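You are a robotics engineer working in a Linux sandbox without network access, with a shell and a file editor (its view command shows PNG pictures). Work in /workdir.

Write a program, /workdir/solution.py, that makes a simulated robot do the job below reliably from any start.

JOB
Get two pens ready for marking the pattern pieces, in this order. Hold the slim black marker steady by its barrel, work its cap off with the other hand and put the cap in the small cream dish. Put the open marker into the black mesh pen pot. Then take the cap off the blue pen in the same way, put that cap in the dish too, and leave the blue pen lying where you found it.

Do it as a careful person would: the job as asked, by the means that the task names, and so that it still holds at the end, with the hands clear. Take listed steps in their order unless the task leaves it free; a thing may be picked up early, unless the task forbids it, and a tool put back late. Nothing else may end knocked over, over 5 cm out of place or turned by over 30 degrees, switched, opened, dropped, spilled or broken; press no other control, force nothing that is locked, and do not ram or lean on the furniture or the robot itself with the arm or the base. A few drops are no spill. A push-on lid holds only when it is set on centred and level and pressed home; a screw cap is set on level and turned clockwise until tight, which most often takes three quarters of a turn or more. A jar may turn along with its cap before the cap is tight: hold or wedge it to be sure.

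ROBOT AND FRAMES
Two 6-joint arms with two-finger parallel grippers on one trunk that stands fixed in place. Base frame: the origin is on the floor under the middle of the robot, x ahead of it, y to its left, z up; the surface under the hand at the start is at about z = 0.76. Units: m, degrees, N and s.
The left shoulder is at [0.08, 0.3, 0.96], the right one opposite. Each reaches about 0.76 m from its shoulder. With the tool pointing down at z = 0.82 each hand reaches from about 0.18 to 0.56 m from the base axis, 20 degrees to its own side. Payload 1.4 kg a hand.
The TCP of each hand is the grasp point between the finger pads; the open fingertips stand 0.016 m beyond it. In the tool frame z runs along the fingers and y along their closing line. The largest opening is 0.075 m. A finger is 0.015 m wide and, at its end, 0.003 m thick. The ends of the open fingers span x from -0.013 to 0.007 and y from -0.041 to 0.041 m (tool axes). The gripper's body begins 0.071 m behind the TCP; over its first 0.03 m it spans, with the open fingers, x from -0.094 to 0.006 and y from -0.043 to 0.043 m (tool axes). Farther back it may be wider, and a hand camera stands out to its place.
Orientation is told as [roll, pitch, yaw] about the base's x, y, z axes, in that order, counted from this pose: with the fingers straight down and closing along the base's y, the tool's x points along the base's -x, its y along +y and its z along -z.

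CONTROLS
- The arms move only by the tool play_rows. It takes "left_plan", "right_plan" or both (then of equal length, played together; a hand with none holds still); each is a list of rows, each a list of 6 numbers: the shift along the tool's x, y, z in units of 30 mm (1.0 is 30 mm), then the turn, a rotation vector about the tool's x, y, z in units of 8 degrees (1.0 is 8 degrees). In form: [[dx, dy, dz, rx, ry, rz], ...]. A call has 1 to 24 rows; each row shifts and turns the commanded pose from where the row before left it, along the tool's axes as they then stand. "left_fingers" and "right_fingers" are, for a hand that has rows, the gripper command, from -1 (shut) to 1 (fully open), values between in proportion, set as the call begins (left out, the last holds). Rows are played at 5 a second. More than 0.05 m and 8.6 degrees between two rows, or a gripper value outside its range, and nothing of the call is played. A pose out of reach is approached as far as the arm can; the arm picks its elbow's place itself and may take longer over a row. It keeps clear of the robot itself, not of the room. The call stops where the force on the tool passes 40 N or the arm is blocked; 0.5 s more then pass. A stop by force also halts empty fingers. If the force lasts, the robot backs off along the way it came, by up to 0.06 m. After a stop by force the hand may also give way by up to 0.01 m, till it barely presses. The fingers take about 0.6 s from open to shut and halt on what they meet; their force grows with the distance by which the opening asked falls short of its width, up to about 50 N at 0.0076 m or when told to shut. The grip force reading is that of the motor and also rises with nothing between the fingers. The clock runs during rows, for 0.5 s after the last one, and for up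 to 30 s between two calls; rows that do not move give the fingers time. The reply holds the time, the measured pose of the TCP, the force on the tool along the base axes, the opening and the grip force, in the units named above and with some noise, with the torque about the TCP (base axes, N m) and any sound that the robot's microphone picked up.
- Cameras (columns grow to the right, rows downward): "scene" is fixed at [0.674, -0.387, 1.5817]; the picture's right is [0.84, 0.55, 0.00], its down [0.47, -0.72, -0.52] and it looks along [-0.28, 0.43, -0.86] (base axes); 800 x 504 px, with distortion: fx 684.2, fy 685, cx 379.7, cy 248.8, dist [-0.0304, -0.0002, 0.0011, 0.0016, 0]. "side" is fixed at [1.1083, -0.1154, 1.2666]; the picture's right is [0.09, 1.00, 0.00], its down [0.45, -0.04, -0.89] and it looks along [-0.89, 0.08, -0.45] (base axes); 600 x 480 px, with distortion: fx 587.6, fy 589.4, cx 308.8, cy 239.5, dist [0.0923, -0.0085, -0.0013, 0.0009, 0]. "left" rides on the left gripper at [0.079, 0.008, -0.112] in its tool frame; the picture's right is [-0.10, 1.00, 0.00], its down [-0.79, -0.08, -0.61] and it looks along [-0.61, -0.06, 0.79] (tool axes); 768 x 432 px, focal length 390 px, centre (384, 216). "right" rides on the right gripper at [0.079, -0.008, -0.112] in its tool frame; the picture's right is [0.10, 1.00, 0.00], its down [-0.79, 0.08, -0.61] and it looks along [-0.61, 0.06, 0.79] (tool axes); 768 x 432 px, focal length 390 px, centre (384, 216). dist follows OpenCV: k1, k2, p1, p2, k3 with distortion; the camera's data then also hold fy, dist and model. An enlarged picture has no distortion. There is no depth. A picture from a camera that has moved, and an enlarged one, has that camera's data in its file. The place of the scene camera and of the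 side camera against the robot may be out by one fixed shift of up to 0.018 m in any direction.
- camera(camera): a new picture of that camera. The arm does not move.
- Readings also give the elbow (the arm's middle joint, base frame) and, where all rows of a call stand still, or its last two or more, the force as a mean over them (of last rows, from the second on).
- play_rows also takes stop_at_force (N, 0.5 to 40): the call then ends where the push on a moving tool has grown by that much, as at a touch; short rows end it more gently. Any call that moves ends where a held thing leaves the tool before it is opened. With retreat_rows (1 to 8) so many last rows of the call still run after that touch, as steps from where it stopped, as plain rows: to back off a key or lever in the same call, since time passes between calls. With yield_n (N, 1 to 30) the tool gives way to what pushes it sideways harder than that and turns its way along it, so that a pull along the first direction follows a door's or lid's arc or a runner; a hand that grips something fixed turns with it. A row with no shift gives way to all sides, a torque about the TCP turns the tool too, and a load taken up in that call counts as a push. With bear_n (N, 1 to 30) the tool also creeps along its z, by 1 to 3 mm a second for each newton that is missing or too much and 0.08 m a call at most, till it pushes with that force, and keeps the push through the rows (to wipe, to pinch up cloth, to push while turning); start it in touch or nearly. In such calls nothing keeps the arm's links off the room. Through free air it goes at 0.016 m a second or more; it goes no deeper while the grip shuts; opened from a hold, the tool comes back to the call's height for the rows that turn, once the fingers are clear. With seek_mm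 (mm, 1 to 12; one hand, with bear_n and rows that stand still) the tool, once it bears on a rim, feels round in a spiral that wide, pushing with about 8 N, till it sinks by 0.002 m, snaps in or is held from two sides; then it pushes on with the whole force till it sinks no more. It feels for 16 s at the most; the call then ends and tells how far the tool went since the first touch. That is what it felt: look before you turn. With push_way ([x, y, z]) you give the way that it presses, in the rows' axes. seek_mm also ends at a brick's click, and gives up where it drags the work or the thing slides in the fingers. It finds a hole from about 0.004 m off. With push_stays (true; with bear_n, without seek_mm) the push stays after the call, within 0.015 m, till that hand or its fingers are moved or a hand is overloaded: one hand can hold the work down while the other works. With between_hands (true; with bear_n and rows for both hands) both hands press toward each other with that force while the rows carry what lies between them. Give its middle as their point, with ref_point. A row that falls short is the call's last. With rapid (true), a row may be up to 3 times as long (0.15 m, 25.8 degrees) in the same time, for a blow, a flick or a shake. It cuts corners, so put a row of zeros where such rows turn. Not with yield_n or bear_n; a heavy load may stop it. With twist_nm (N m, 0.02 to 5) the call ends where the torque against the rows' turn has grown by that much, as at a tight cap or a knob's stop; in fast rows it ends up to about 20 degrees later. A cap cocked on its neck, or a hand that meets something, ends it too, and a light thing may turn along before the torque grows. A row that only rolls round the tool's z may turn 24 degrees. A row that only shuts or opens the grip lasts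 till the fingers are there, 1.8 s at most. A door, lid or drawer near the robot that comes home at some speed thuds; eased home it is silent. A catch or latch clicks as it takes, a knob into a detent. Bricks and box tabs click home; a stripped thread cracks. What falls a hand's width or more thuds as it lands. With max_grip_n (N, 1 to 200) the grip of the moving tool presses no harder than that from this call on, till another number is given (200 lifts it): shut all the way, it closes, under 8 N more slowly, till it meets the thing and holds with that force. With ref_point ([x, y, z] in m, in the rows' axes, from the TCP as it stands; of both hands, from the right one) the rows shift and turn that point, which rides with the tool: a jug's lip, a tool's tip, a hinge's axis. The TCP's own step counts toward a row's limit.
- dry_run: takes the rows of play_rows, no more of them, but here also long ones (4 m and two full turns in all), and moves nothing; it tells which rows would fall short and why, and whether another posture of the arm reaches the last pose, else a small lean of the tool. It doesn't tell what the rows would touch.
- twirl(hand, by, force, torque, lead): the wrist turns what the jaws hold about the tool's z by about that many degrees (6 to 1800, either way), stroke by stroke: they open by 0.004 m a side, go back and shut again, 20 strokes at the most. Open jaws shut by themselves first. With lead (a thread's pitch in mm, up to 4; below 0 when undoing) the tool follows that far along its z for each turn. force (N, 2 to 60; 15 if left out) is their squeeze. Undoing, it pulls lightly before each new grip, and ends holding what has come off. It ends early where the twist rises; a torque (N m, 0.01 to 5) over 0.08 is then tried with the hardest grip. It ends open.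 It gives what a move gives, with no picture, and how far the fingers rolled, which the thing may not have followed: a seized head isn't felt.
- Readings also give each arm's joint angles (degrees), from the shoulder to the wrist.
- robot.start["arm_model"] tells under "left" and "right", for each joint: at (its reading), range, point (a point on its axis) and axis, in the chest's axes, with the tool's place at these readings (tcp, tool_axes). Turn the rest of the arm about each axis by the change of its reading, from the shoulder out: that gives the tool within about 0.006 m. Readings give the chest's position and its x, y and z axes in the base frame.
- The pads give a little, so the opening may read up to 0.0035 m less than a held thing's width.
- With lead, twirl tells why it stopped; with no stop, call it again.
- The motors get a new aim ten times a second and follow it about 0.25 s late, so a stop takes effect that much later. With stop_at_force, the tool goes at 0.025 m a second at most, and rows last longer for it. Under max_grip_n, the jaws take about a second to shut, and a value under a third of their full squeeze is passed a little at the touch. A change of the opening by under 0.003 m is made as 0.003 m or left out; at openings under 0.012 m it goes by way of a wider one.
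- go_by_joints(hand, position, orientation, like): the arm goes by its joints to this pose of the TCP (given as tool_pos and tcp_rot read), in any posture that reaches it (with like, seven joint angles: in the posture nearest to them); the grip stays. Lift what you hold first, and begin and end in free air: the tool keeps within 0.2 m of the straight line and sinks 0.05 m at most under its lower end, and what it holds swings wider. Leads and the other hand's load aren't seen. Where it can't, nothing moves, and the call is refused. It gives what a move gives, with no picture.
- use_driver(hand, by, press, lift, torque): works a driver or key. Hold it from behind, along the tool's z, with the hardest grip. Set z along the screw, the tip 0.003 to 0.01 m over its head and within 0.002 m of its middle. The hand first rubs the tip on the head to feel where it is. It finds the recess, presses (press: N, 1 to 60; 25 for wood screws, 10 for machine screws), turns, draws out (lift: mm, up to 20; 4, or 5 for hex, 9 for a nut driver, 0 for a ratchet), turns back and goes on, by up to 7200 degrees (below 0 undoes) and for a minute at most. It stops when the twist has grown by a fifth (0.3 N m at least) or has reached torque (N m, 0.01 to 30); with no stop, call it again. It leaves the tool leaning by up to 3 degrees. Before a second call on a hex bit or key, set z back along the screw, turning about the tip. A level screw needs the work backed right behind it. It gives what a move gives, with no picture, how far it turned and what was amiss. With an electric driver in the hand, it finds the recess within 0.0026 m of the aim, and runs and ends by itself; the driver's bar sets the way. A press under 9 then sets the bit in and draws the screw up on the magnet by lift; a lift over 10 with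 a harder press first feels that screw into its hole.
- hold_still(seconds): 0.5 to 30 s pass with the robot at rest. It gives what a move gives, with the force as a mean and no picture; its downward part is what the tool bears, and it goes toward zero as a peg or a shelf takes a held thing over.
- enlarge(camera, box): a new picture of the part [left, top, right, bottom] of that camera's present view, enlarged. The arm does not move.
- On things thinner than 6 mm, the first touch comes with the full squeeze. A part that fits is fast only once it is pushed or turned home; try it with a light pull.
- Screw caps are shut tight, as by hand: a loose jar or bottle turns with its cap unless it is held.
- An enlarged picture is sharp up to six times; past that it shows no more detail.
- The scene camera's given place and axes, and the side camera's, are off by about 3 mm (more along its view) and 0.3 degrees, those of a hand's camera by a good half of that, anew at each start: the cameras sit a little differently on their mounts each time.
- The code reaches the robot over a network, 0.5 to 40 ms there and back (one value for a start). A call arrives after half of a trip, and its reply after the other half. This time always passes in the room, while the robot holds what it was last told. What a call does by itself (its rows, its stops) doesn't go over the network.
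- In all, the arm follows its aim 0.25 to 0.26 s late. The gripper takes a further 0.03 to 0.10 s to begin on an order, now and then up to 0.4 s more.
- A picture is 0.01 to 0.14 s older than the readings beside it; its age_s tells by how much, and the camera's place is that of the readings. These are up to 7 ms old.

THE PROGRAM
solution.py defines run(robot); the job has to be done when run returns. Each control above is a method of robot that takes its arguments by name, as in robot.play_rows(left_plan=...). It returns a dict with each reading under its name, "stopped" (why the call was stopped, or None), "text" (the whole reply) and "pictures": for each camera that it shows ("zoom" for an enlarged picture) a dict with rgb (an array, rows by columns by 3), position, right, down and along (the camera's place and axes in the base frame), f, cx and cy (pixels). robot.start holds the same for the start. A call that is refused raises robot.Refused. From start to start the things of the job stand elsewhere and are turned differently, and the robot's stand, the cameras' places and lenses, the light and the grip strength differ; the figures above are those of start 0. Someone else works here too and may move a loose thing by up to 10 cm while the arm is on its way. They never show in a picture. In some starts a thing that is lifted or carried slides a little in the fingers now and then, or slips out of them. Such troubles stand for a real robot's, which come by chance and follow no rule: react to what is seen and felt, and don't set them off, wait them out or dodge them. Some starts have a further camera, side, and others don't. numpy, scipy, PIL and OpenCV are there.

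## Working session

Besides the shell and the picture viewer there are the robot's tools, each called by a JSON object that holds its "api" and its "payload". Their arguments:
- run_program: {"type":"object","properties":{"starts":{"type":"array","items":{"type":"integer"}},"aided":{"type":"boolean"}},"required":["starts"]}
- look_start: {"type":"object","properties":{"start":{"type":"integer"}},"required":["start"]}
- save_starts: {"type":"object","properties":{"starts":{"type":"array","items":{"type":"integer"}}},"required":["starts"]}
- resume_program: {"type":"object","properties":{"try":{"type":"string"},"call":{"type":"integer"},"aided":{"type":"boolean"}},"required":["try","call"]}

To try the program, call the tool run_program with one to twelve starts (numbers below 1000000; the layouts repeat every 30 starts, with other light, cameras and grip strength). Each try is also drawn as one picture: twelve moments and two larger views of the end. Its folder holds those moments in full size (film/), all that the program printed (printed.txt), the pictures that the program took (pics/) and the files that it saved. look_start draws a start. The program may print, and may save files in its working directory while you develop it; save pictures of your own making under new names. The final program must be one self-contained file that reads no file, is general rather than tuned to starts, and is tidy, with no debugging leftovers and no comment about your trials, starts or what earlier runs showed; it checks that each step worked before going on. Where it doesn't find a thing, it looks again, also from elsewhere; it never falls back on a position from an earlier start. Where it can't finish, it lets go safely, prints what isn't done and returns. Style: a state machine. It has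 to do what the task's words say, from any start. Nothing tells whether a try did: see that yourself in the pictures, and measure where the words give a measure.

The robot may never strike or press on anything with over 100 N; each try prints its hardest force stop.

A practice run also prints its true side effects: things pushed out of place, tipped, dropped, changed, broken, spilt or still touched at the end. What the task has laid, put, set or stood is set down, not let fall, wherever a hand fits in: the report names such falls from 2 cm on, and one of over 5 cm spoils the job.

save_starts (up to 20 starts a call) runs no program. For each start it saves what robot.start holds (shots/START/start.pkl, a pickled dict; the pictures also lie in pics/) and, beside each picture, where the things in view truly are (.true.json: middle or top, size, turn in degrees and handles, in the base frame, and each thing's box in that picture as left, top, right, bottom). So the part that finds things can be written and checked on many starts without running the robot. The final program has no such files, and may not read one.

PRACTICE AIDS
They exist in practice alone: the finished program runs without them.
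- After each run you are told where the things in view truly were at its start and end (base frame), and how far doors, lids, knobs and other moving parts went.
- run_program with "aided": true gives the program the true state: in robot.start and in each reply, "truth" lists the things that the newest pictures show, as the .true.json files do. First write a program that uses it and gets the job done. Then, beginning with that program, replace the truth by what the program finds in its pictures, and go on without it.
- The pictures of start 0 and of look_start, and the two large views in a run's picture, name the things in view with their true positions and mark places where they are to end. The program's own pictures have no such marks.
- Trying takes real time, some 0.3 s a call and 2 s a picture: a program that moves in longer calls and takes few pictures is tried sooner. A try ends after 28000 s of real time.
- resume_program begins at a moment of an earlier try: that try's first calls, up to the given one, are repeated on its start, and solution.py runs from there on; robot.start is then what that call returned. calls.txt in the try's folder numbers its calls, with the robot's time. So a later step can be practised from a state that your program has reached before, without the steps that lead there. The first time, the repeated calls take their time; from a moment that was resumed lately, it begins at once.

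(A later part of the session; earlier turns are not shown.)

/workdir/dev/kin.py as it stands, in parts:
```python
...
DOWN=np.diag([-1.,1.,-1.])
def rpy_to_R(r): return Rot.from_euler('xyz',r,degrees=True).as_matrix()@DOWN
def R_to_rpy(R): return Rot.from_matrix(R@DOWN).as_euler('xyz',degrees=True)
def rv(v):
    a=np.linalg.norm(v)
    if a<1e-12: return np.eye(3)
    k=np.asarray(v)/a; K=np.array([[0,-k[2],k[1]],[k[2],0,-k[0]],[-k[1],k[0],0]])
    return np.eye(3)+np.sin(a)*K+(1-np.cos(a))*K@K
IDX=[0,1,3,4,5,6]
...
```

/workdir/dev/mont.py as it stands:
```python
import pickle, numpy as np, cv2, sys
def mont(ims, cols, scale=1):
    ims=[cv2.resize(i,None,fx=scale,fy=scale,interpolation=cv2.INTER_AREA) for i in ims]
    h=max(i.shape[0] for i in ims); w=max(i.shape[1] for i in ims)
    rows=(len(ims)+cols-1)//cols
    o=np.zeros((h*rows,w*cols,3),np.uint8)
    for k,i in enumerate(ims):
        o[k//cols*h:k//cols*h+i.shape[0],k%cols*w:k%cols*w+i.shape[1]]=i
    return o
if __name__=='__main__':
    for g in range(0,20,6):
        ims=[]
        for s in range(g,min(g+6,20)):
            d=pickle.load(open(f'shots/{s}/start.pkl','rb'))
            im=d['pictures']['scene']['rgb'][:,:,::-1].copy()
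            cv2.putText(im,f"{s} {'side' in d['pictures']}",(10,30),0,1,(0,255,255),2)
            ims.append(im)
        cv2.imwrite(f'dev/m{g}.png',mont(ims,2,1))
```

View /workdir/runs/002_start0/film.png

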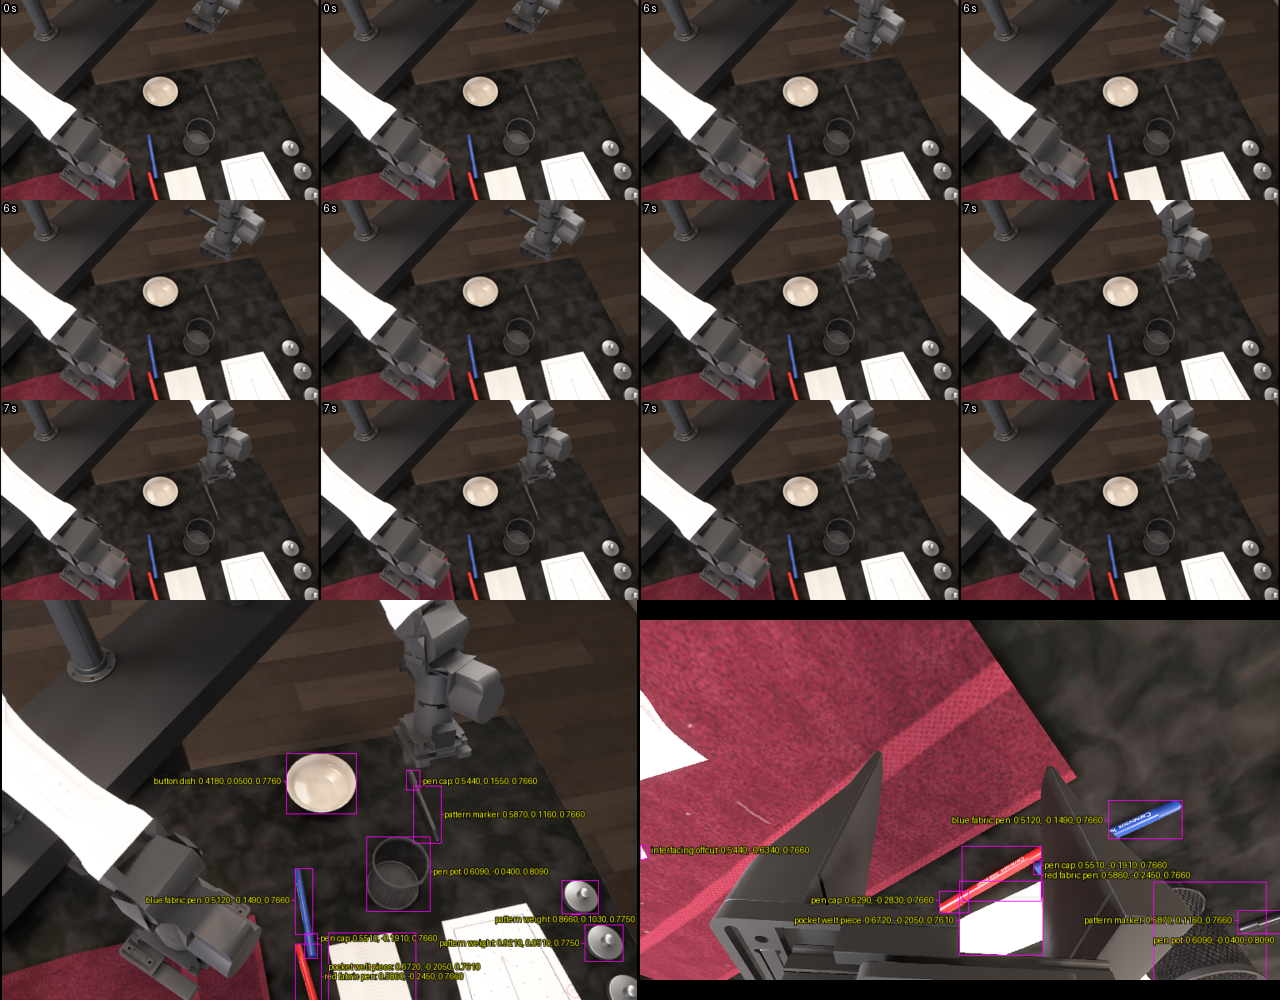

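```bash
cd /workdir; cat > dev/m.py <<'E'
import sys,cv2; sys.path.insert(0,'/workdir/dev')
from mont import mont
cols=int(sys.argv[1]); sc=float(sys.argv[2])
ims=[]
for f in sys.argv[3:]:
    im=cv2.imread(f); cv2.putText(im,f.split('/')[-1][:-4],(5,int(16/sc)),0,0.5/sc,(0,255,255),max(1,int(1/sc))); ims.append(im)
cv2.imwrite('/workdir/dev/v.png',mont(ims,cols,sc))
E
cd runs/002_start0/pics; python3 /workdir/dev/m.py 2 1 001_zoom.png 002_zoom.png 003_zoom.png 011_left.png 012_zoom.png 013_side.png; cat 001_zoom.json 012_zoom.json
```

```text
{"position": [0.674, -0.387, 1.5817], "right": [0.838, 0.5457, 0.0], "down": [0.4672, -0.7174, -0.5168], "along": [-0.2821, 0.4331, -0.8561], "f": 3138.9, "cx": -336.8, "cy": 201.7, "age_s": 0.068}{"position": [0.4612, 0.2418, 0.914], "right": [0.7331, 0.6792, 0.0342], "down": [0.3484, -0.4183, 0.8388], "along": [0.584, -0.6031, -0.5434], "f": 780.3, "cx": 384.0, "cy": 216.0, "age_s": 0.05}
```

View /workdir/dev/v.png

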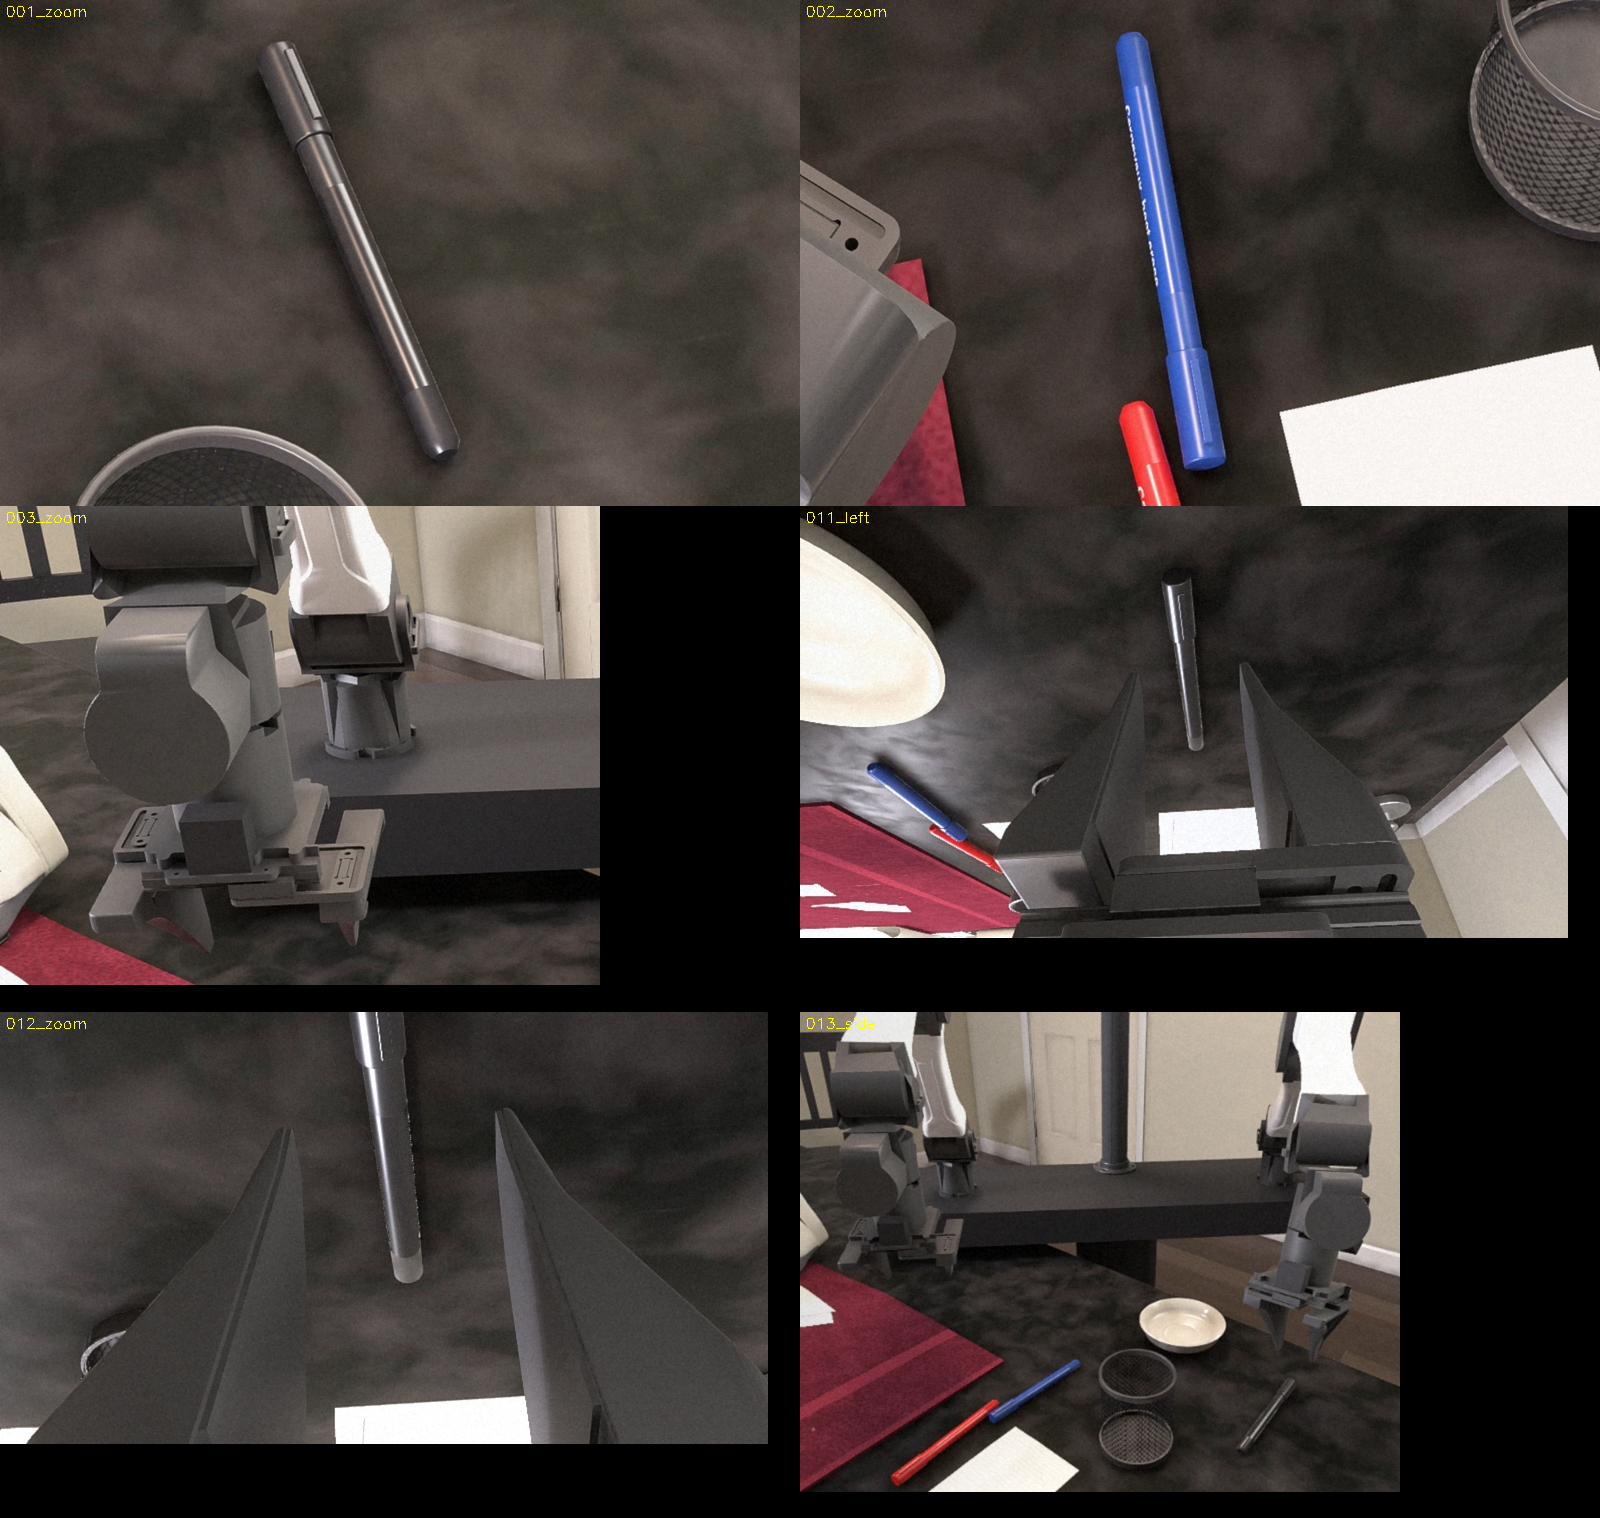

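```bash
cd /workdir; cat > solution.py <<'E'
import pickle, os, sys, time
import numpy as np
sys.path.insert(0,'/workdir/dev')
from kin import *
def run(robot):
    log=[]
    cam=robot.start['pictures']['side']
    def proj(p):
        d=p-cam['position']; z=d@cam['along']; return cam['cx']+cam['f']*(d@cam['right'])/z, cam['cy']+cam['f']*(d@cam['down'])/z
    p=np.array([0.45,0.05,1.0])
    for rpy,g in (([0,-15,-15],1),([0,-15,-15],-0.7),(None,-0.7),(None,1),('z',1),('z',-0.7)):
        if rpy is None: R=rpy_to_R([0,-15,-15])@rv(np.array([0,0,np.pi/2])); pp=p+[0.04,0.04,0]
        elif rpy=='z': R=rpy_to_R([0,-110,-20]); pp=np.array([0.62,0.05,1.08])
        else: R=rpy_to_R(rpy); pp=p
        r=robot.go_by_joints(hand='left',position=list(pp),orientation=list(R_to_rpy(R)))
        r=robot.play_rows(left_plan=[[0]*6]*2,left_fingers=g)
        u,v=proj(pp+R@[-0.02,0,-0.13])
        z=robot.enlarge(camera='side',box=[max(0,u-190),max(0,v-152),min(600,u+190),v+152])
        log.append((r,z))
    pickle.dump(log,open('log.pkl','wb'))
E
```

```text
(no output)
```

{"api": "run_program", "payload": {"starts": [0], "aided": true}}

```text
start 0: the program crashed; ended at 9 s after 13 calls; force stops 0; side effects: none; picture: runs/003_start0/film.png
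truly, at the start (base frame, m): pattern marker middle [0.587, 0.116, 0.766], turned -135.0 degrees; button dish middle [0.418, 0.05, 0.776], turned -64.0 degrees; pen pot middle [0.609, -0.04, 0.809], turned -73.0 degrees; blue fabric pen middle [0.512, -0.149, 0.766], turned -135.0 degrees; pen cap middle [0.551, -0.191, 0.766], turned -135.0 degrees; red fabric pen middle [0.586, -0.245, 0.766], turned -128.0 degrees; pen cap middle [0.544, 0.155, 0.766], turned -135.0 degrees; pen cap middle [0.629, -0.283, 0.766], turned -128.0 degrees; pocket welt piece middle [0.672, -0.205, 0.761], its own corners [[0.644, -0.106, 0.76], [0.573, -0.177, 0.76], [0.7, -0.304, 0.761], [0.771, -0.233, 0.76]], 100% lying open; steam iron middle [0.212, -0.614, 0.829], turned 164.0 degrees; interfacing offcut middle [0.544, -0.634, 0.766], its own corners [[0.537, -0.597, 0.766], [0.483, -0.653, 0.767], [0.559, -0.661, 0.766], [0.619, -0.645, 0.766]], 100% lying open
truly, at the end (base frame, m): pattern marker middle [0.587, 0.116, 0.766], turned -135.0 degrees; button dish middle [0.418, 0.05, 0.776], turned -64.0 degrees; pen pot middle [0.609, -0.04, 0.809], turned -73.0 degrees; blue fabric pen middle [0.512, -0.149, 0.766], turned -135.0 degrees; pen cap middle [0.551, -0.191, 0.766], turned -135.0 degrees; red fabric pen middle [0.586, -0.245, 0.766], turned -128.0 degrees; pen cap middle [0.544, 0.155, 0.766], turned -135.0 degrees; pen cap middle [0.629, -0.283, 0.766], turned -128.0 degrees; pocket welt piece middle [0.672, -0.205, 0.761], its own corners [[0.644, -0.106, 0.76], [0.573, -0.177, 0.76], [0.7, -0.304, 0.761], [0.771, -0.233, 0.76]], 100% lying open; steam iron middle [0.212, -0.614, 0.829], turned 164.0 degrees; interfacing offcut middle [0.544, -0.634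, 0.766], its own corners [[0.537, -0.597, 0.766], [0.483, -0.653, 0.767], [0.559, -0.661, 0.766], [0.619, -0.645, 0.766]], 100% lying open; pattern weight middle [0.866, 0.103, 0.775], turned -135.0 degrees
Traceback (most recent call last):
  File "solution.py", line 15, in run
    r=robot.go_by_joints(hand='left',position=list(pp),orientation=list(R_to_rpy(R)))
Refused: it found no way there; nothing moved
```

```bash
cd /workdir; cat > dev/grid.py <<'E'
import sys,json,glob,cv2; sys.path.insert(0,'/workdir/dev')
from kin import *; from mont import mont
p=np.array([0.45,0.05,1.0]); ims=[]
for k,f in enumerate(sorted(glob.glob('runs/003_start0/pics/*zoom.png'))):
    c=json.load(open(f[:-3]+'json')); im=cv2.imread(f); S=1.5
    im=cv2.resize((255*(im/255)**0.7).astype(np.uint8),None,fx=S,fy=S)
    R=rpy_to_R([0,-15,-15]); pp=p
    if k>=2: R=R@rv(np.array([0,0,np.pi/2])); pp=p+[.04,.04,0]
    def pr(x):
        d=pp+R@x-c['position']; z=d@c['along']; return int(S*(c['cx']+c['f']*(d@c['right'])/z)),int(S*(c['cy']+c['f']*(d@c['down'])/z))
    for a in np.arange(-0.14,0.1201,0.02):
        for z in np.arange(-0.26,0.021,0.02):
            x=np.array([-0.044,a,z]) if k<2 else np.array([a,0,z])
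            col=(0,0,255) if abs(a)<1e-6 or abs(z)<1e-6 else ((0,255,0) if abs(abs(a)-.1)<1e-6 or abs(z+.1)<1e-6 or abs(z+.2)<1e-6 else (0,255,255))
            cv2.circle(im,pr(x),2,col,-1)
    ims.append(im[:,50:850])
cv2.imwrite('dev/v.png',mont(ims,2))
E
python3 dev/grid.py
```

```text
(no output)
```

View /workdir/dev/v.png

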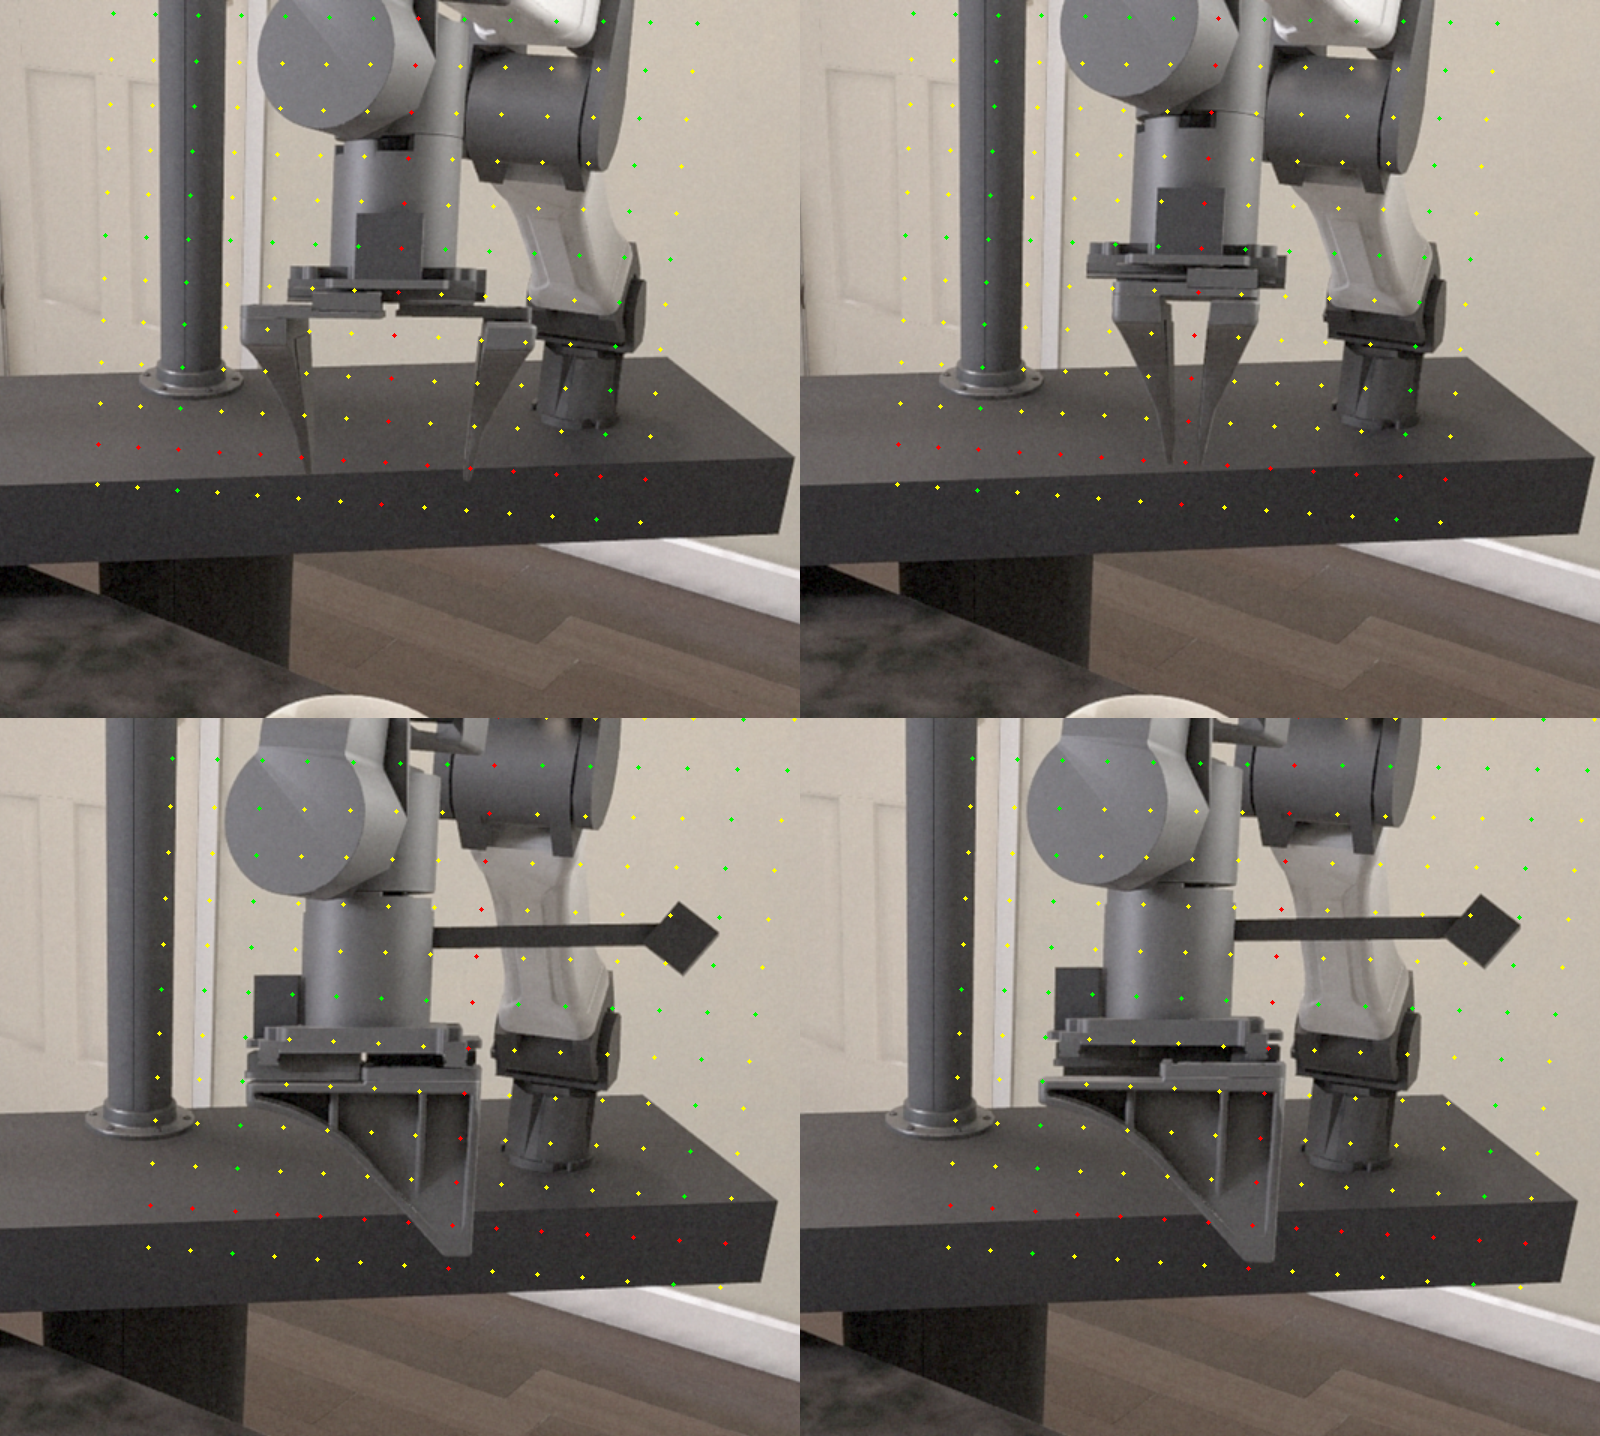

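```bash
cd /workdir; cat > dev/akin.py <<'E'
import numpy as np
from kin import *
SIDE={'left':1.,'right':-1.}
LIM=np.radians([[-148,148],[-88,118],[2,175],[-88,88],[-88,88],[-118,118]])
L1=0.264; L2=np.hypot(.245,.06); B2=np.arctan2(.06,.245); L3=0.074; WR=np.array([-0.044,0,-0.1663])
def Rx(a):
    c,s,o,z=np.cos(a),np.sin(a),np.ones_like(a),np.zeros_like(a); return np.stack([o,z,z,z,c,-s,z,s,c],-1).reshape(np.shape(a)+(3,3))
def Ry(a):
    c,s,o,z=np.cos(a),np.sin(a),np.ones_like(a),np.zeros_like(a); return np.stack([c,z,s,z,o,z,-s,z,c],-1).reshape(np.shape(a)+(3,3))
def Rz(a):
    c,s,o,z=np.cos(a),np.sin(a),np.ones_like(a),np.zeros_like(a); return np.stack([c,-s,z,s,c,z,z,z,o],-1).reshape(np.shape(a)+(3,3))
def q_of(h,deg):
    a=np.radians(np.array(deg,float))[IDX]; s=SIDE[h]
    return np.array([-s*a[0],a[1],a[2],a[3],s*(a[4]-np.pi/2),-s*a[5]])
def fk(h,q):
    q=np.asarray(q); A=Rz(q[...,0]); S=np.array([.06,.3*SIDE[h],.96])+A@np.array([.02,0,0])
    E=S+A@Ry(q[...,1])@np.array([0,0,L1]); p=q[...,1]+q[...,2]-np.pi/2
    F=E+A@Ry(p)@np.array([.245,0,.06]); R4=A@Ry(p+q[...,3]); W=F+L3*R4[...,0]
    R=R4@Rz(q[...,4])@Rx(q[...,5])@Ry(np.pi/2)
    return W-R@WR,R
def ik(h,p,R):
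    W=p+R@WR-np.array([.06,.3*SIDE[h],.96]); q1=np.arctan2(W[...,1],W[...,0])
    M=Rz(-q1)@R@Ry(-np.pi/2)
    ph=np.arctan2(-M[...,2,0],M[...,0,0]); q5=np.arcsin(np.clip(M[...,1,0],-1,1)); q6=np.arctan2(-M[...,1,2],M[...,1,1])
    r=np.hypot(W[...,0],W[...,1])-.02-L3*np.cos(ph); z=W[...,2]+L3*np.sin(ph)
    c=(r*r+z*z-L1*L1-L2*L2)/(2*L1*L2); b=np.arccos(np.clip(c,-1,1))
    q2=np.arctan2(r,z)-np.arctan2(L2*np.sin(b),L1+L2*np.cos(b)); q3=b+B2
    q=np.stack([q1,q2,q3,ph-(q2+q3-np.pi/2),q5,q6],-1)
    m=np.minimum(np.minimum(q-LIM[:,0],LIM[:,1]-q).min(-1),np.where(c<1,b-0.15,-1))
    return q,m
if __name__=='__main__':
    import pickle
    for r in pickle.load(open('runs/002_start0/log.pkl','rb')):
        for h in SIDE:
            if h+'_tool_pos' in r:
                q=q_of(h,r[h+'_joint angles']); p,R=fk(h,q)
                print(h,np.round(p-r[h+'_tool_pos'],4),np.round(R_to_rpy(R)-r[h+'_tcp_rot'],2),np.round(np.degrees(ik(h,np.array(r[h+'_tool_pos']),rpy_to_R(r[h+'_tcp_rot']))[0]-q),2))
E
python3 dev/akin.py | tail -4
cat > solution.py <<'E'
import pickle, os, sys, time
import numpy as np
sys.path.insert(0,'/workdir/dev')
from akin import *
def run(robot):
    log=[('start',robot.start)]
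    T={t['name']:t for t in robot.start['truth']} if isinstance(robot.start['truth'],list) else {t['name']:t for t in robot.start['truth']['things']}
    for box in ([0,0,400,252],[400,0,800,252],[0,252,400,504],[400,252,800,504]):
        log.append(('zoom',robot.enlarge(camera='scene',box=box)))
    rng=np.random.default_rng(int(abs(robot.start['pictures']['scene']['position'][0])*1e4))
    mid=(np.array(T['pattern marker']['centre'])+T['blue fabric pen']['centre'])/2
    for h in SIDE:
        q0=q=q_of(h,robot.start[h+'_joint angles']); cp,cR=np.array(robot.start[h+'_tool_pos']),rpy_to_R(robot.start[h+'_tcp_rot'])
        for k in range(25):
            while True:
                p=mid+[rng.uniform(-.13,.08),rng.uniform(-.12,.12),0]; p[2]=rng.uniform(.9,.95)
                R=Ry(np.radians(rng.uniform(-40,10)))@Rx(np.radians(rng.uniform(-40,40)))@Rz(np.radians(rng.uniform(-130,130)))@DOWN
                qn,m=ik(h,p,R)
                if k==24: qn=q0
                n=int(np.ceil(np.abs(qn-q).sum()/np.radians(8)))+1
                P,RR=fk(h,q+np.linspace(0,1,n+1)[1:,None]*(qn-q))
                if k==24 or m>0.15 and (R@[-.61,0,.79])[2]<-0.5 and P[:,2].min()>0.89 and (P+RR@np.array([.085,0,-.125]))[:,2].min()>0.9 and (P+RR@np.array([-.094,0,-.05]))[:,2].min()>0.91 and (SIDE[h]*(P+RR@WR)[:,1]).min()>-0.07: break
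            rows=[]
            for a,b in zip(P,RR):
                rows.append(list(cR.T@(a-cp)/.03)+list(np.degrees(Rot.from_matrix(cR.T@b).as_rotvec())/8)); cp,cR=a,b
            for i in range(0,len(rows),24):
                r=robot.play_rows(**{h+'_plan':rows[i:i+24],h+'_fingers':-0.3})
                if r['stopped']: print(h,k,r['stopped'])
            q=qn
            e1=np.array(r[h+'_tool_pos'])-cp
            r=robot.hold_still(seconds=0.5) if k%2 else robot.play_rows(**{h+'_plan':[[0]*6]*2})
            c=robot.camera(camera=h)
            log.append((h,r,c,cp,cR,e1))
    pickle.dump(log,open('log.pkl','wb'))
E
```

```text
left [-0.0004  0.0002 -0.0004] [0.08 0.05 0.1 ] [-0.    0.07 -0.23  0.1  -0.07  0.1 ]
right [ 0.0003 -0.0003 -0.0002] [-0.  0. -0.] [ 0.04 -0.07  0.07 -0.    0.    0.04]
left [-0.0001 -0.0004 -0.0003] [-0.01  0.   -0.01] [ 0.05 -0.03 -0.    0.04 -0.01  0.04]
right [ 0.0002 -0.0002 -0.0002] [-0.   0.   0.1] [ 0.01 -0.05  0.04  0.01  0.    0.11]
```

{"api": "run_program", "payload": {"starts": [0,1,10], "aided": true}}

```text
start 0: the program ran to its end; ended at 278 s after 165 calls; force stops 0; side effects: none; picture: runs/004_start0/film.png
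truly, at the start (base frame, m): pattern marker middle [0.587, 0.116, 0.766], turned -135.0 degrees; button dish middle [0.418, 0.05, 0.776], turned -64.0 degrees; pen pot middle [0.609, -0.04, 0.809], turned -73.0 degrees; blue fabric pen middle [0.512, -0.149, 0.766], turned -135.0 degrees; pen cap middle [0.551, -0.191, 0.766], turned -135.0 degrees; red fabric pen middle [0.586, -0.245, 0.766], turned -128.0 degrees; pen cap middle [0.544, 0.155, 0.766], turned -135.0 degrees; pen cap middle [0.629, -0.283, 0.766], turned -128.0 degrees; pocket welt piece middle [0.672, -0.205, 0.761], its own corners [[0.644, -0.106, 0.76], [0.573, -0.177, 0.76], [0.7, -0.304, 0.761], [0.771, -0.233, 0.76]], 100% lying open; steam iron middle [0.212, -0.614, 0.829], turned 164.0 degrees; interfacing offcut middle [0.544, -0.634, 0.766], its own corners [[0.537, -0.597, 0.766], [0.483, -0.653, 0.767], [0.559, -0.661, 0.766], [0.619, -0.645, 0.766]], 100% lying open
truly, at the end (base frame, m): pattern marker middle [0.587, 0.116, 0.766], turned -135.0 degrees; button dish middle [0.418, 0.05, 0.776], turned -64.0 degrees; pen pot middle [0.534, 0.005, 0.809], turned -73.0 degrees; blue fabric pen middle [0.512, -0.149, 0.766], turned -135.0 degrees; pen cap middle [0.551, -0.191, 0.766], turned -135.0 degrees; red fabric pen middle [0.586, -0.245, 0.766], turned -128.0 degrees; pen cap middle [0.544, 0.155, 0.766], turned -135.0 degrees; pen cap middle [0.629, -0.283, 0.766], turned -128.0 degrees; pocket welt piece middle [0.672, -0.205, 0.761], its own corners [[0.644, -0.106, 0.76], [0.573, -0.177, 0.76], [0.7, -0.304, 0.761], [0.771, -0.233, 0.76]], 100% lying open; steam iron middle [0.212, -0.614, 0.829], turned 164.0 degrees

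start 1: the program ran to its end; ended at 328 s after 177 calls; force stops 0; side effects: none; picture: runs/004_start1/film.png
truly, at the start (base frame, m): pattern marker middle [0.551, 0.152, 0.766], turned -135.0 degrees; button dish middle [0.378, 0.037, 0.776], turned 142.0 degrees; pen pot middle [0.619, 0.038, 0.809], turned -39.0 degrees; blue fabric pen middle [0.477, -0.113, 0.766], turned -135.0 degrees; pen cap middle [0.509, 0.191, 0.766], turned -135.0 degrees; red fabric pen middle [0.55, -0.209, 0.766], turned -128.0 degrees; pen cap middle [0.516, -0.156, 0.766], turned -135.0 degrees; pen cap middle [0.594, -0.247, 0.766], turned -128.0 degrees; pocket welt piece middle [0.636, -0.17, 0.761], its own corners [[0.608, -0.071, 0.76], [0.538, -0.141, 0.76], [0.665, -0.269, 0.761], [0.735, -0.198, 0.76]], 100% lying open; steam slider middle [0.23, -0.588, 0.866], slid to 0.0 (shut 0.0, open 0.01); fill flap middle [0.247, -0.598, 0.857], turned to -0.0 degrees (shut 0.0, open 120.0); spray button middle [0.211, -0.579, 0.877], slid to -0.0 (shut 0.0, open 0.005); interfacing offcut middle [0.508, -0.599, 0.766], its own corners [[0.502, -0.562, 0.766], [0.448, -0.618, 0.767], [0.524, -0.625, 0.766], [0.584, -0.61, 0.766]], 100% lying open; steam shot button middle [0.207, -0.595, 0.877], slid to -0.0 (shut 0.0, open 0.005); heat dial middle [0.17, -0.576, 0.836], turned to 0.0 degrees (shut 0.0, open 270.0); steam iron middle [0.177, -0.578, 0.829], turned 164.0 degrees
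truly, at the end (base frame, m): pattern marker middle [0.551, 0.152, 0.766], turned -135.0 degrees; button dish middle [0.378, 0.037, 0.776], turned 142.0 degrees; pen pot middle [0.557, 0.03, 0.809], turned -36.0 degrees; blue fabric pen middle [0.477, -0.113, 0.766], turned -135.0 degrees; pen cap middle [0.509, 0.191, 0.766], turned -135.0 degrees; red fabric pen middle [0.55, -0.209, 0.766], turned -128.0 degrees; pen cap middle [0.516, -0.156, 0.766], turned -135.0 degrees; pen cap middle [0.594, -0.247, 0.766], turned -128.0 degrees; pocket welt piece middle [0.636, -0.17, 0.761], its own corners [[0.608, -0.071, 0.76], [0.538, -0.141, 0.76], [0.665, -0.269, 0.761], [0.735, -0.198, 0.76]], 100% lying open; steam slider middle [0.23, -0.588, 0.866], slid to 0.0 (shut 0.0, open 0.01); fill flap middle [0.247, -0.598, 0.857], turned to -0.0 degrees (shut 0.0, open 120.0); spray button middle [0.211, -0.579, 0.877], slid to -0.0 (shut 0.0, open 0.005); interfacing offcut middle [0.508, -0.599, 0.766], its own corners [[0.502, -0.562, 0.766], [0.448, -0.618, 0.767], [0.524, -0.625, 0.766], [0.584, -0.61, 0.766]], 100% lying open; steam shot button middle [0.207, -0.595, 0.877], slid to -0.0 (shut 0.0, open 0.005); heat dial middle [0.17, -0.576, 0.836], turned to 0.0 degrees (shut 0.0, open 270.0); steam iron middle [0.177, -0.578, 0.829], turned 164.0 degrees
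truly, parts that move: steam slider slides from 0 (shut) to 10 (open) mm: 0 at the start, 0 to 0 on the way, 0 at the end; fill flap turns from 0 (shut) to 120 (open) degrees: -0 at the start, -0 to -0 on the way, -0 at the end; spray button slides from 0 (shut) to 5 (open) mm: -0 at the start, -0 to -0 on the way, -0 at the end; steam shot button slides from 0 (shut) to 5 (open) mm: -0 at the start, -0 to -0 on the way, -0 at the end; heat dial turns from 0 (shut) to 270 (open) degrees: 0 at the start, 0 to 0 on the way, 0 at the end

start 10: the program ran to its end; ended at 308 s after 171 calls; force stops 0; side effects: none; picture: runs/004_start10/film.png
truly, at the start (base frame, m): pattern marker middle [0.433, 0.097, 0.766], turned -90.0 degrees; button dish middle [0.33, -0.096, 0.776], turned 125.0 degrees; pen pot middle [0.52, 0.009, 0.809], turned -43.0 degrees; blue fabric pen middle [0.567, -0.143, 0.766], turned -90.0 degrees; pen cap middle [0.375, 0.095, 0.766], turned -90.0 degrees; pattern weight middle [0.64, 0.285, 0.775], turned -90.0 degrees; pen cap middle [0.625, -0.145, 0.766], turned -90.0 degrees; red fabric pen middle [0.687, -0.159, 0.766], turned -83.0 degrees; pattern weight middle [0.715, 0.287, 0.775], turned -70.0 degrees; pen cap middle [0.745, -0.155, 0.766], turned -83.0 degrees; pocket welt piece middle [0.72, -0.07, 0.761], its own corners [[0.63, -0.02, 0.76], [0.63, -0.12, 0.76], [0.81, -0.12, 0.761], [0.81, -0.02, 0.76]], 100% lying open; pattern weight middle [0.79, 0.283, 0.775], turned -50.0 degrees
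truly, at the end (base frame, m): pattern marker middle [0.433, 0.097, 0.766], turned -90.0 degrees; button dish middle [0.33, -0.096, 0.776], turned 125.0 degrees; pen pot middle [0.52, 0.009, 0.809], turned -43.0 degrees; blue fabric pen middle [0.567, -0.143, 0.766], turned -90.0 degrees; pen cap middle [0.375, 0.095, 0.766], turned -90.0 degrees; pattern weight middle [0.64, 0.285, 0.775], turned -90.0 degrees; pen cap middle [0.625, -0.145, 0.766], turned -90.0 degrees; red fabric pen middle [0.687, -0.159, 0.766], turned -83.0 degrees; pattern weight middle [0.715, 0.287, 0.775], turned -70.0 degrees; pen cap middle [0.745, -0.155, 0.766], turned -83.0 degrees; pocket welt piece middle [0.72, -0.07, 0.761], its own corners [[0.63, -0.02, 0.76], [0.63, -0.12, 0.76], [0.81, -0.12, 0.761], [0.81, -0.02, 0.76]], 100% lying open
```

```bash
cd /workdir; cat > dev/vis.py <<'E'
import numpy as np, cv2
from akin import *
from scipy.optimize import least_squares
TABLE=0.76
class View:
    def __init__(s,c):
        s.rgb=c['rgb']; s.p=np.array(c['position'],float)
        u,_,vt=np.linalg.svd(np.array([c['right'],c['down'],c['along']]).T); s.R=u@vt
        s.f=np.array([c['f'],c.get('fy',c['f'])]); s.c=np.array([c['cx'],c['cy']])-0.5; s.d=np.array(c.get('dist',np.zeros(5)),float)
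    def proj(s,X):
        d=(X-s.p)@s.R; z=np.maximum(d[...,2:],1e-3); u=np.clip(d[...,:2]/z,-3,3)
        if s.d.any():
            u=np.clip(u,-1,1); x,y=u[...,0],u[...,1]; r=x*x+y*y; k=1+s.d[0]*r+s.d[1]*r*r
            u=np.stack([x*k+2*s.d[2]*x*y+s.d[3]*(r+2*x*x),y*k+s.d[2]*(r+2*y*y)+2*s.d[3]*x*y],-1)
        return u*s.f+s.c
    def sample(s,X,img=None):
        u=s.proj(X).astype(np.float32)
        return cv2.remap(s.rgb if img is None else img,u[...,0],u[...,1],cv2.INTER_LINEAR)
def grid(x0,x1,y0,y1,st,z=TABLE):
    x,y=np.meshgrid(np.arange(x0,x1,st),np.arange(y0,y1,st),indexing='ij'); return np.stack([x,y,np.full_like(x,z)],-1)
E
cat > dev/t1.py <<'E'
import pickle,sys; from vis import *; from mont import mont
np.set_printoptions(precision=1,suppress=True,linewidth=200)
L=pickle.load(open('runs/004_start0/log.pkl','rb'))
for e in L[5:30]:
    h,r,c,cp,cR,e1=e
    print(e1*1000,(np.array(r[h+'_tool_pos'])-cp)*1000,np.degrees(q_of(h,r[h+'_joint angles'])-ik(h,cp,cR)[0]),r[h+'_wrist_force'])
G=grid(0.2,0.9,-0.35,0.35,0.00125)
def show(i): return (255*(i[:,:,::-1]/255)**.6).astype(np.uint8)
ims=[show(View(L[0][1]['pictures']['scene']).sample(G))]
ims.append(show(np.max([View(e[1]['pictures']['zoom']).sample(G) for e in L[1:5]],0)))
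for e in L[5:9]: ims.append(show(View(e[2]['pictures'][e[0]]).sample(G)))
cv2.imwrite('dev/v.png',mont(ims,3,0.9))
E
python3 dev/t1.py
```

```text
[-0.4  1.6  2.1] [-0.5  1.3  2.2] [ 0.1 -0.7  0.7 -0.4  0.1 -0.2] [-4.2, 2.3, -3.0]
[0.1 3.1 4.5] [0.1 3.  4.6] [ 0.3 -0.5 -0.   0.4  0.1  0.6] [-8.3, 3.3, -2.4]
[ 1.5  2.5 -5.3] [ 1.6  2.5 -5.1] [ 0.3  0.9 -0.6  0.6  0.  -0.3] [3.4, -2.2, -0.1]
[-3.7 -0.9  4.2] [-3.7 -0.9  4.1] [-0.3 -0.8  0.3  0.4 -0.2  0.3] [-2.7, 3.3, 0.9]
[ 0.1 -3.9 -3.1] [-0.  -3.9 -3.2] [-0.4  0.7 -0.3 -0.1 -0.2  0.1] [3.8, -3.2, 1.7]
[1.  3.7 3.6] [0.9 3.6 3.8] [ 0.2 -0.7  0.3  0.4  0.2  0.3] [-4.5, 4.6, -1.3]
[-0.6 -0.6  1.3] [-0.6 -0.6  1.2] [-0.2 -0.5  0.5 -0.3  0.4 -0.1] [-2.6, 1.2, -0.9]
[ 0.7  1.8 -6.4] [ 0.6  1.7 -6.6] [ 0.2  0.8 -0.3  0.4 -0.2 -0.2] [4.9, -2.9, 0.3]
[0.  1.1 3.2] [0.1 1.1 3.3] [ 0.2 -0.6  0.5 -0.3 -0.3 -0.5] [-4.1, 5.7, -0.4]
[ 0.1  0.2 -4.1] [ 0.1  0.2 -4.2] [-0.   0.6 -0.2  0.2  0.2  0.1] [3.0, -1.3, -0.4]
[1.  2.8 3. ] [1.  2.8 3.1] [ 0.2 -0.9  0.9 -0.6  0.5  0.1] [-6.4, 2.0, -0.9]
[ 1.   0.5 -4.5] [ 0.9  0.6 -4.6] [ 0.1  0.7 -0.3  0.1 -0.2  0.1] [5.4, -1.3, -0.3]
[ 0.1 -0.7 -4.5] [-0.  -0.7 -4.7] [-0.2  0.7 -0.3  0.2  0.4 -0.4] [4.6, -2.7, -0.7]
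[0.  0.8 4.3] [-0.1  0.7  4.6] [ 0.2 -1.2  1.4 -0.8 -0.2 -0.3] [-4.8, 5.1, -2.0]
[-2.1 -1.5 -6.6] [-2.1 -1.1 -6.4] [-0.1  0.8 -0.4  0.7 -0.2 -0.3] [4.1, -2.4, 0.1]
[ 2.8  1.8 -1.3] [ 2.4  1.6 -1.6] [ 0.3  0.6 -0.6  0.5  0.2  0.2] [4.2, -0.8, 0.0]
[0.2 1.3 2.1] [0.4 1.5 2.2] [ 0.4 -0.6  0.5 -0.2 -0.6  0.5] [-4.6, 3.8, -0.9]
[-2.7 -1.1  3.8] [-2.2 -1.3  3.5] [-0.1 -0.8  0.4  0.1 -0.6 -0.4] [-6.6, 3.8, -1.2]
[-1.8  0.7 -7.5] [-1.9  0.6 -7.1] [-0.   0.2  0.9 -0.3 -0.   0.4] [-2.4, 0.9, -1.8]
[ -1.4   0.5 -10. ] [-1.5  0.3 -9.7] [-0.1  0.8  0.3 -0.1  0.1  0.2] [2.6, -0.9, -1.5]
[ 1.3  3.  -5.1] [ 1.2  3.  -5.2] [ 0.3  0.6  0.3 -0.1  0.2  0. ] [4.0, -1.7, 1.4]
[-0.4 -0.2  8.4] [-0.4 -0.1  8.2] [-0.1 -0.8 -0.3  0.8  0.3  0.3] [-0.7, -0.9, 1.6]
[ 2.1  1.3 -6.4] [ 2.1  1.3 -6.3] [ 0.4  1.  -0.4 -0.  -0.3 -0.3] [3.6, -1.1, 0.1]
[ 0.6  2.3 -6.6] [ 0.6  2.3 -6.8] [0.2 0.6 0.  0.1 0.2 0.3] [4.9, -2.3, -0.7]
[ 1.4 -1.4 -3.1] [ 1.4 -0.6 -3.1] [ 0.1  0.8 -0.4  0.  -0.3  0.1] [2.7, -0.1, -0.5]
```

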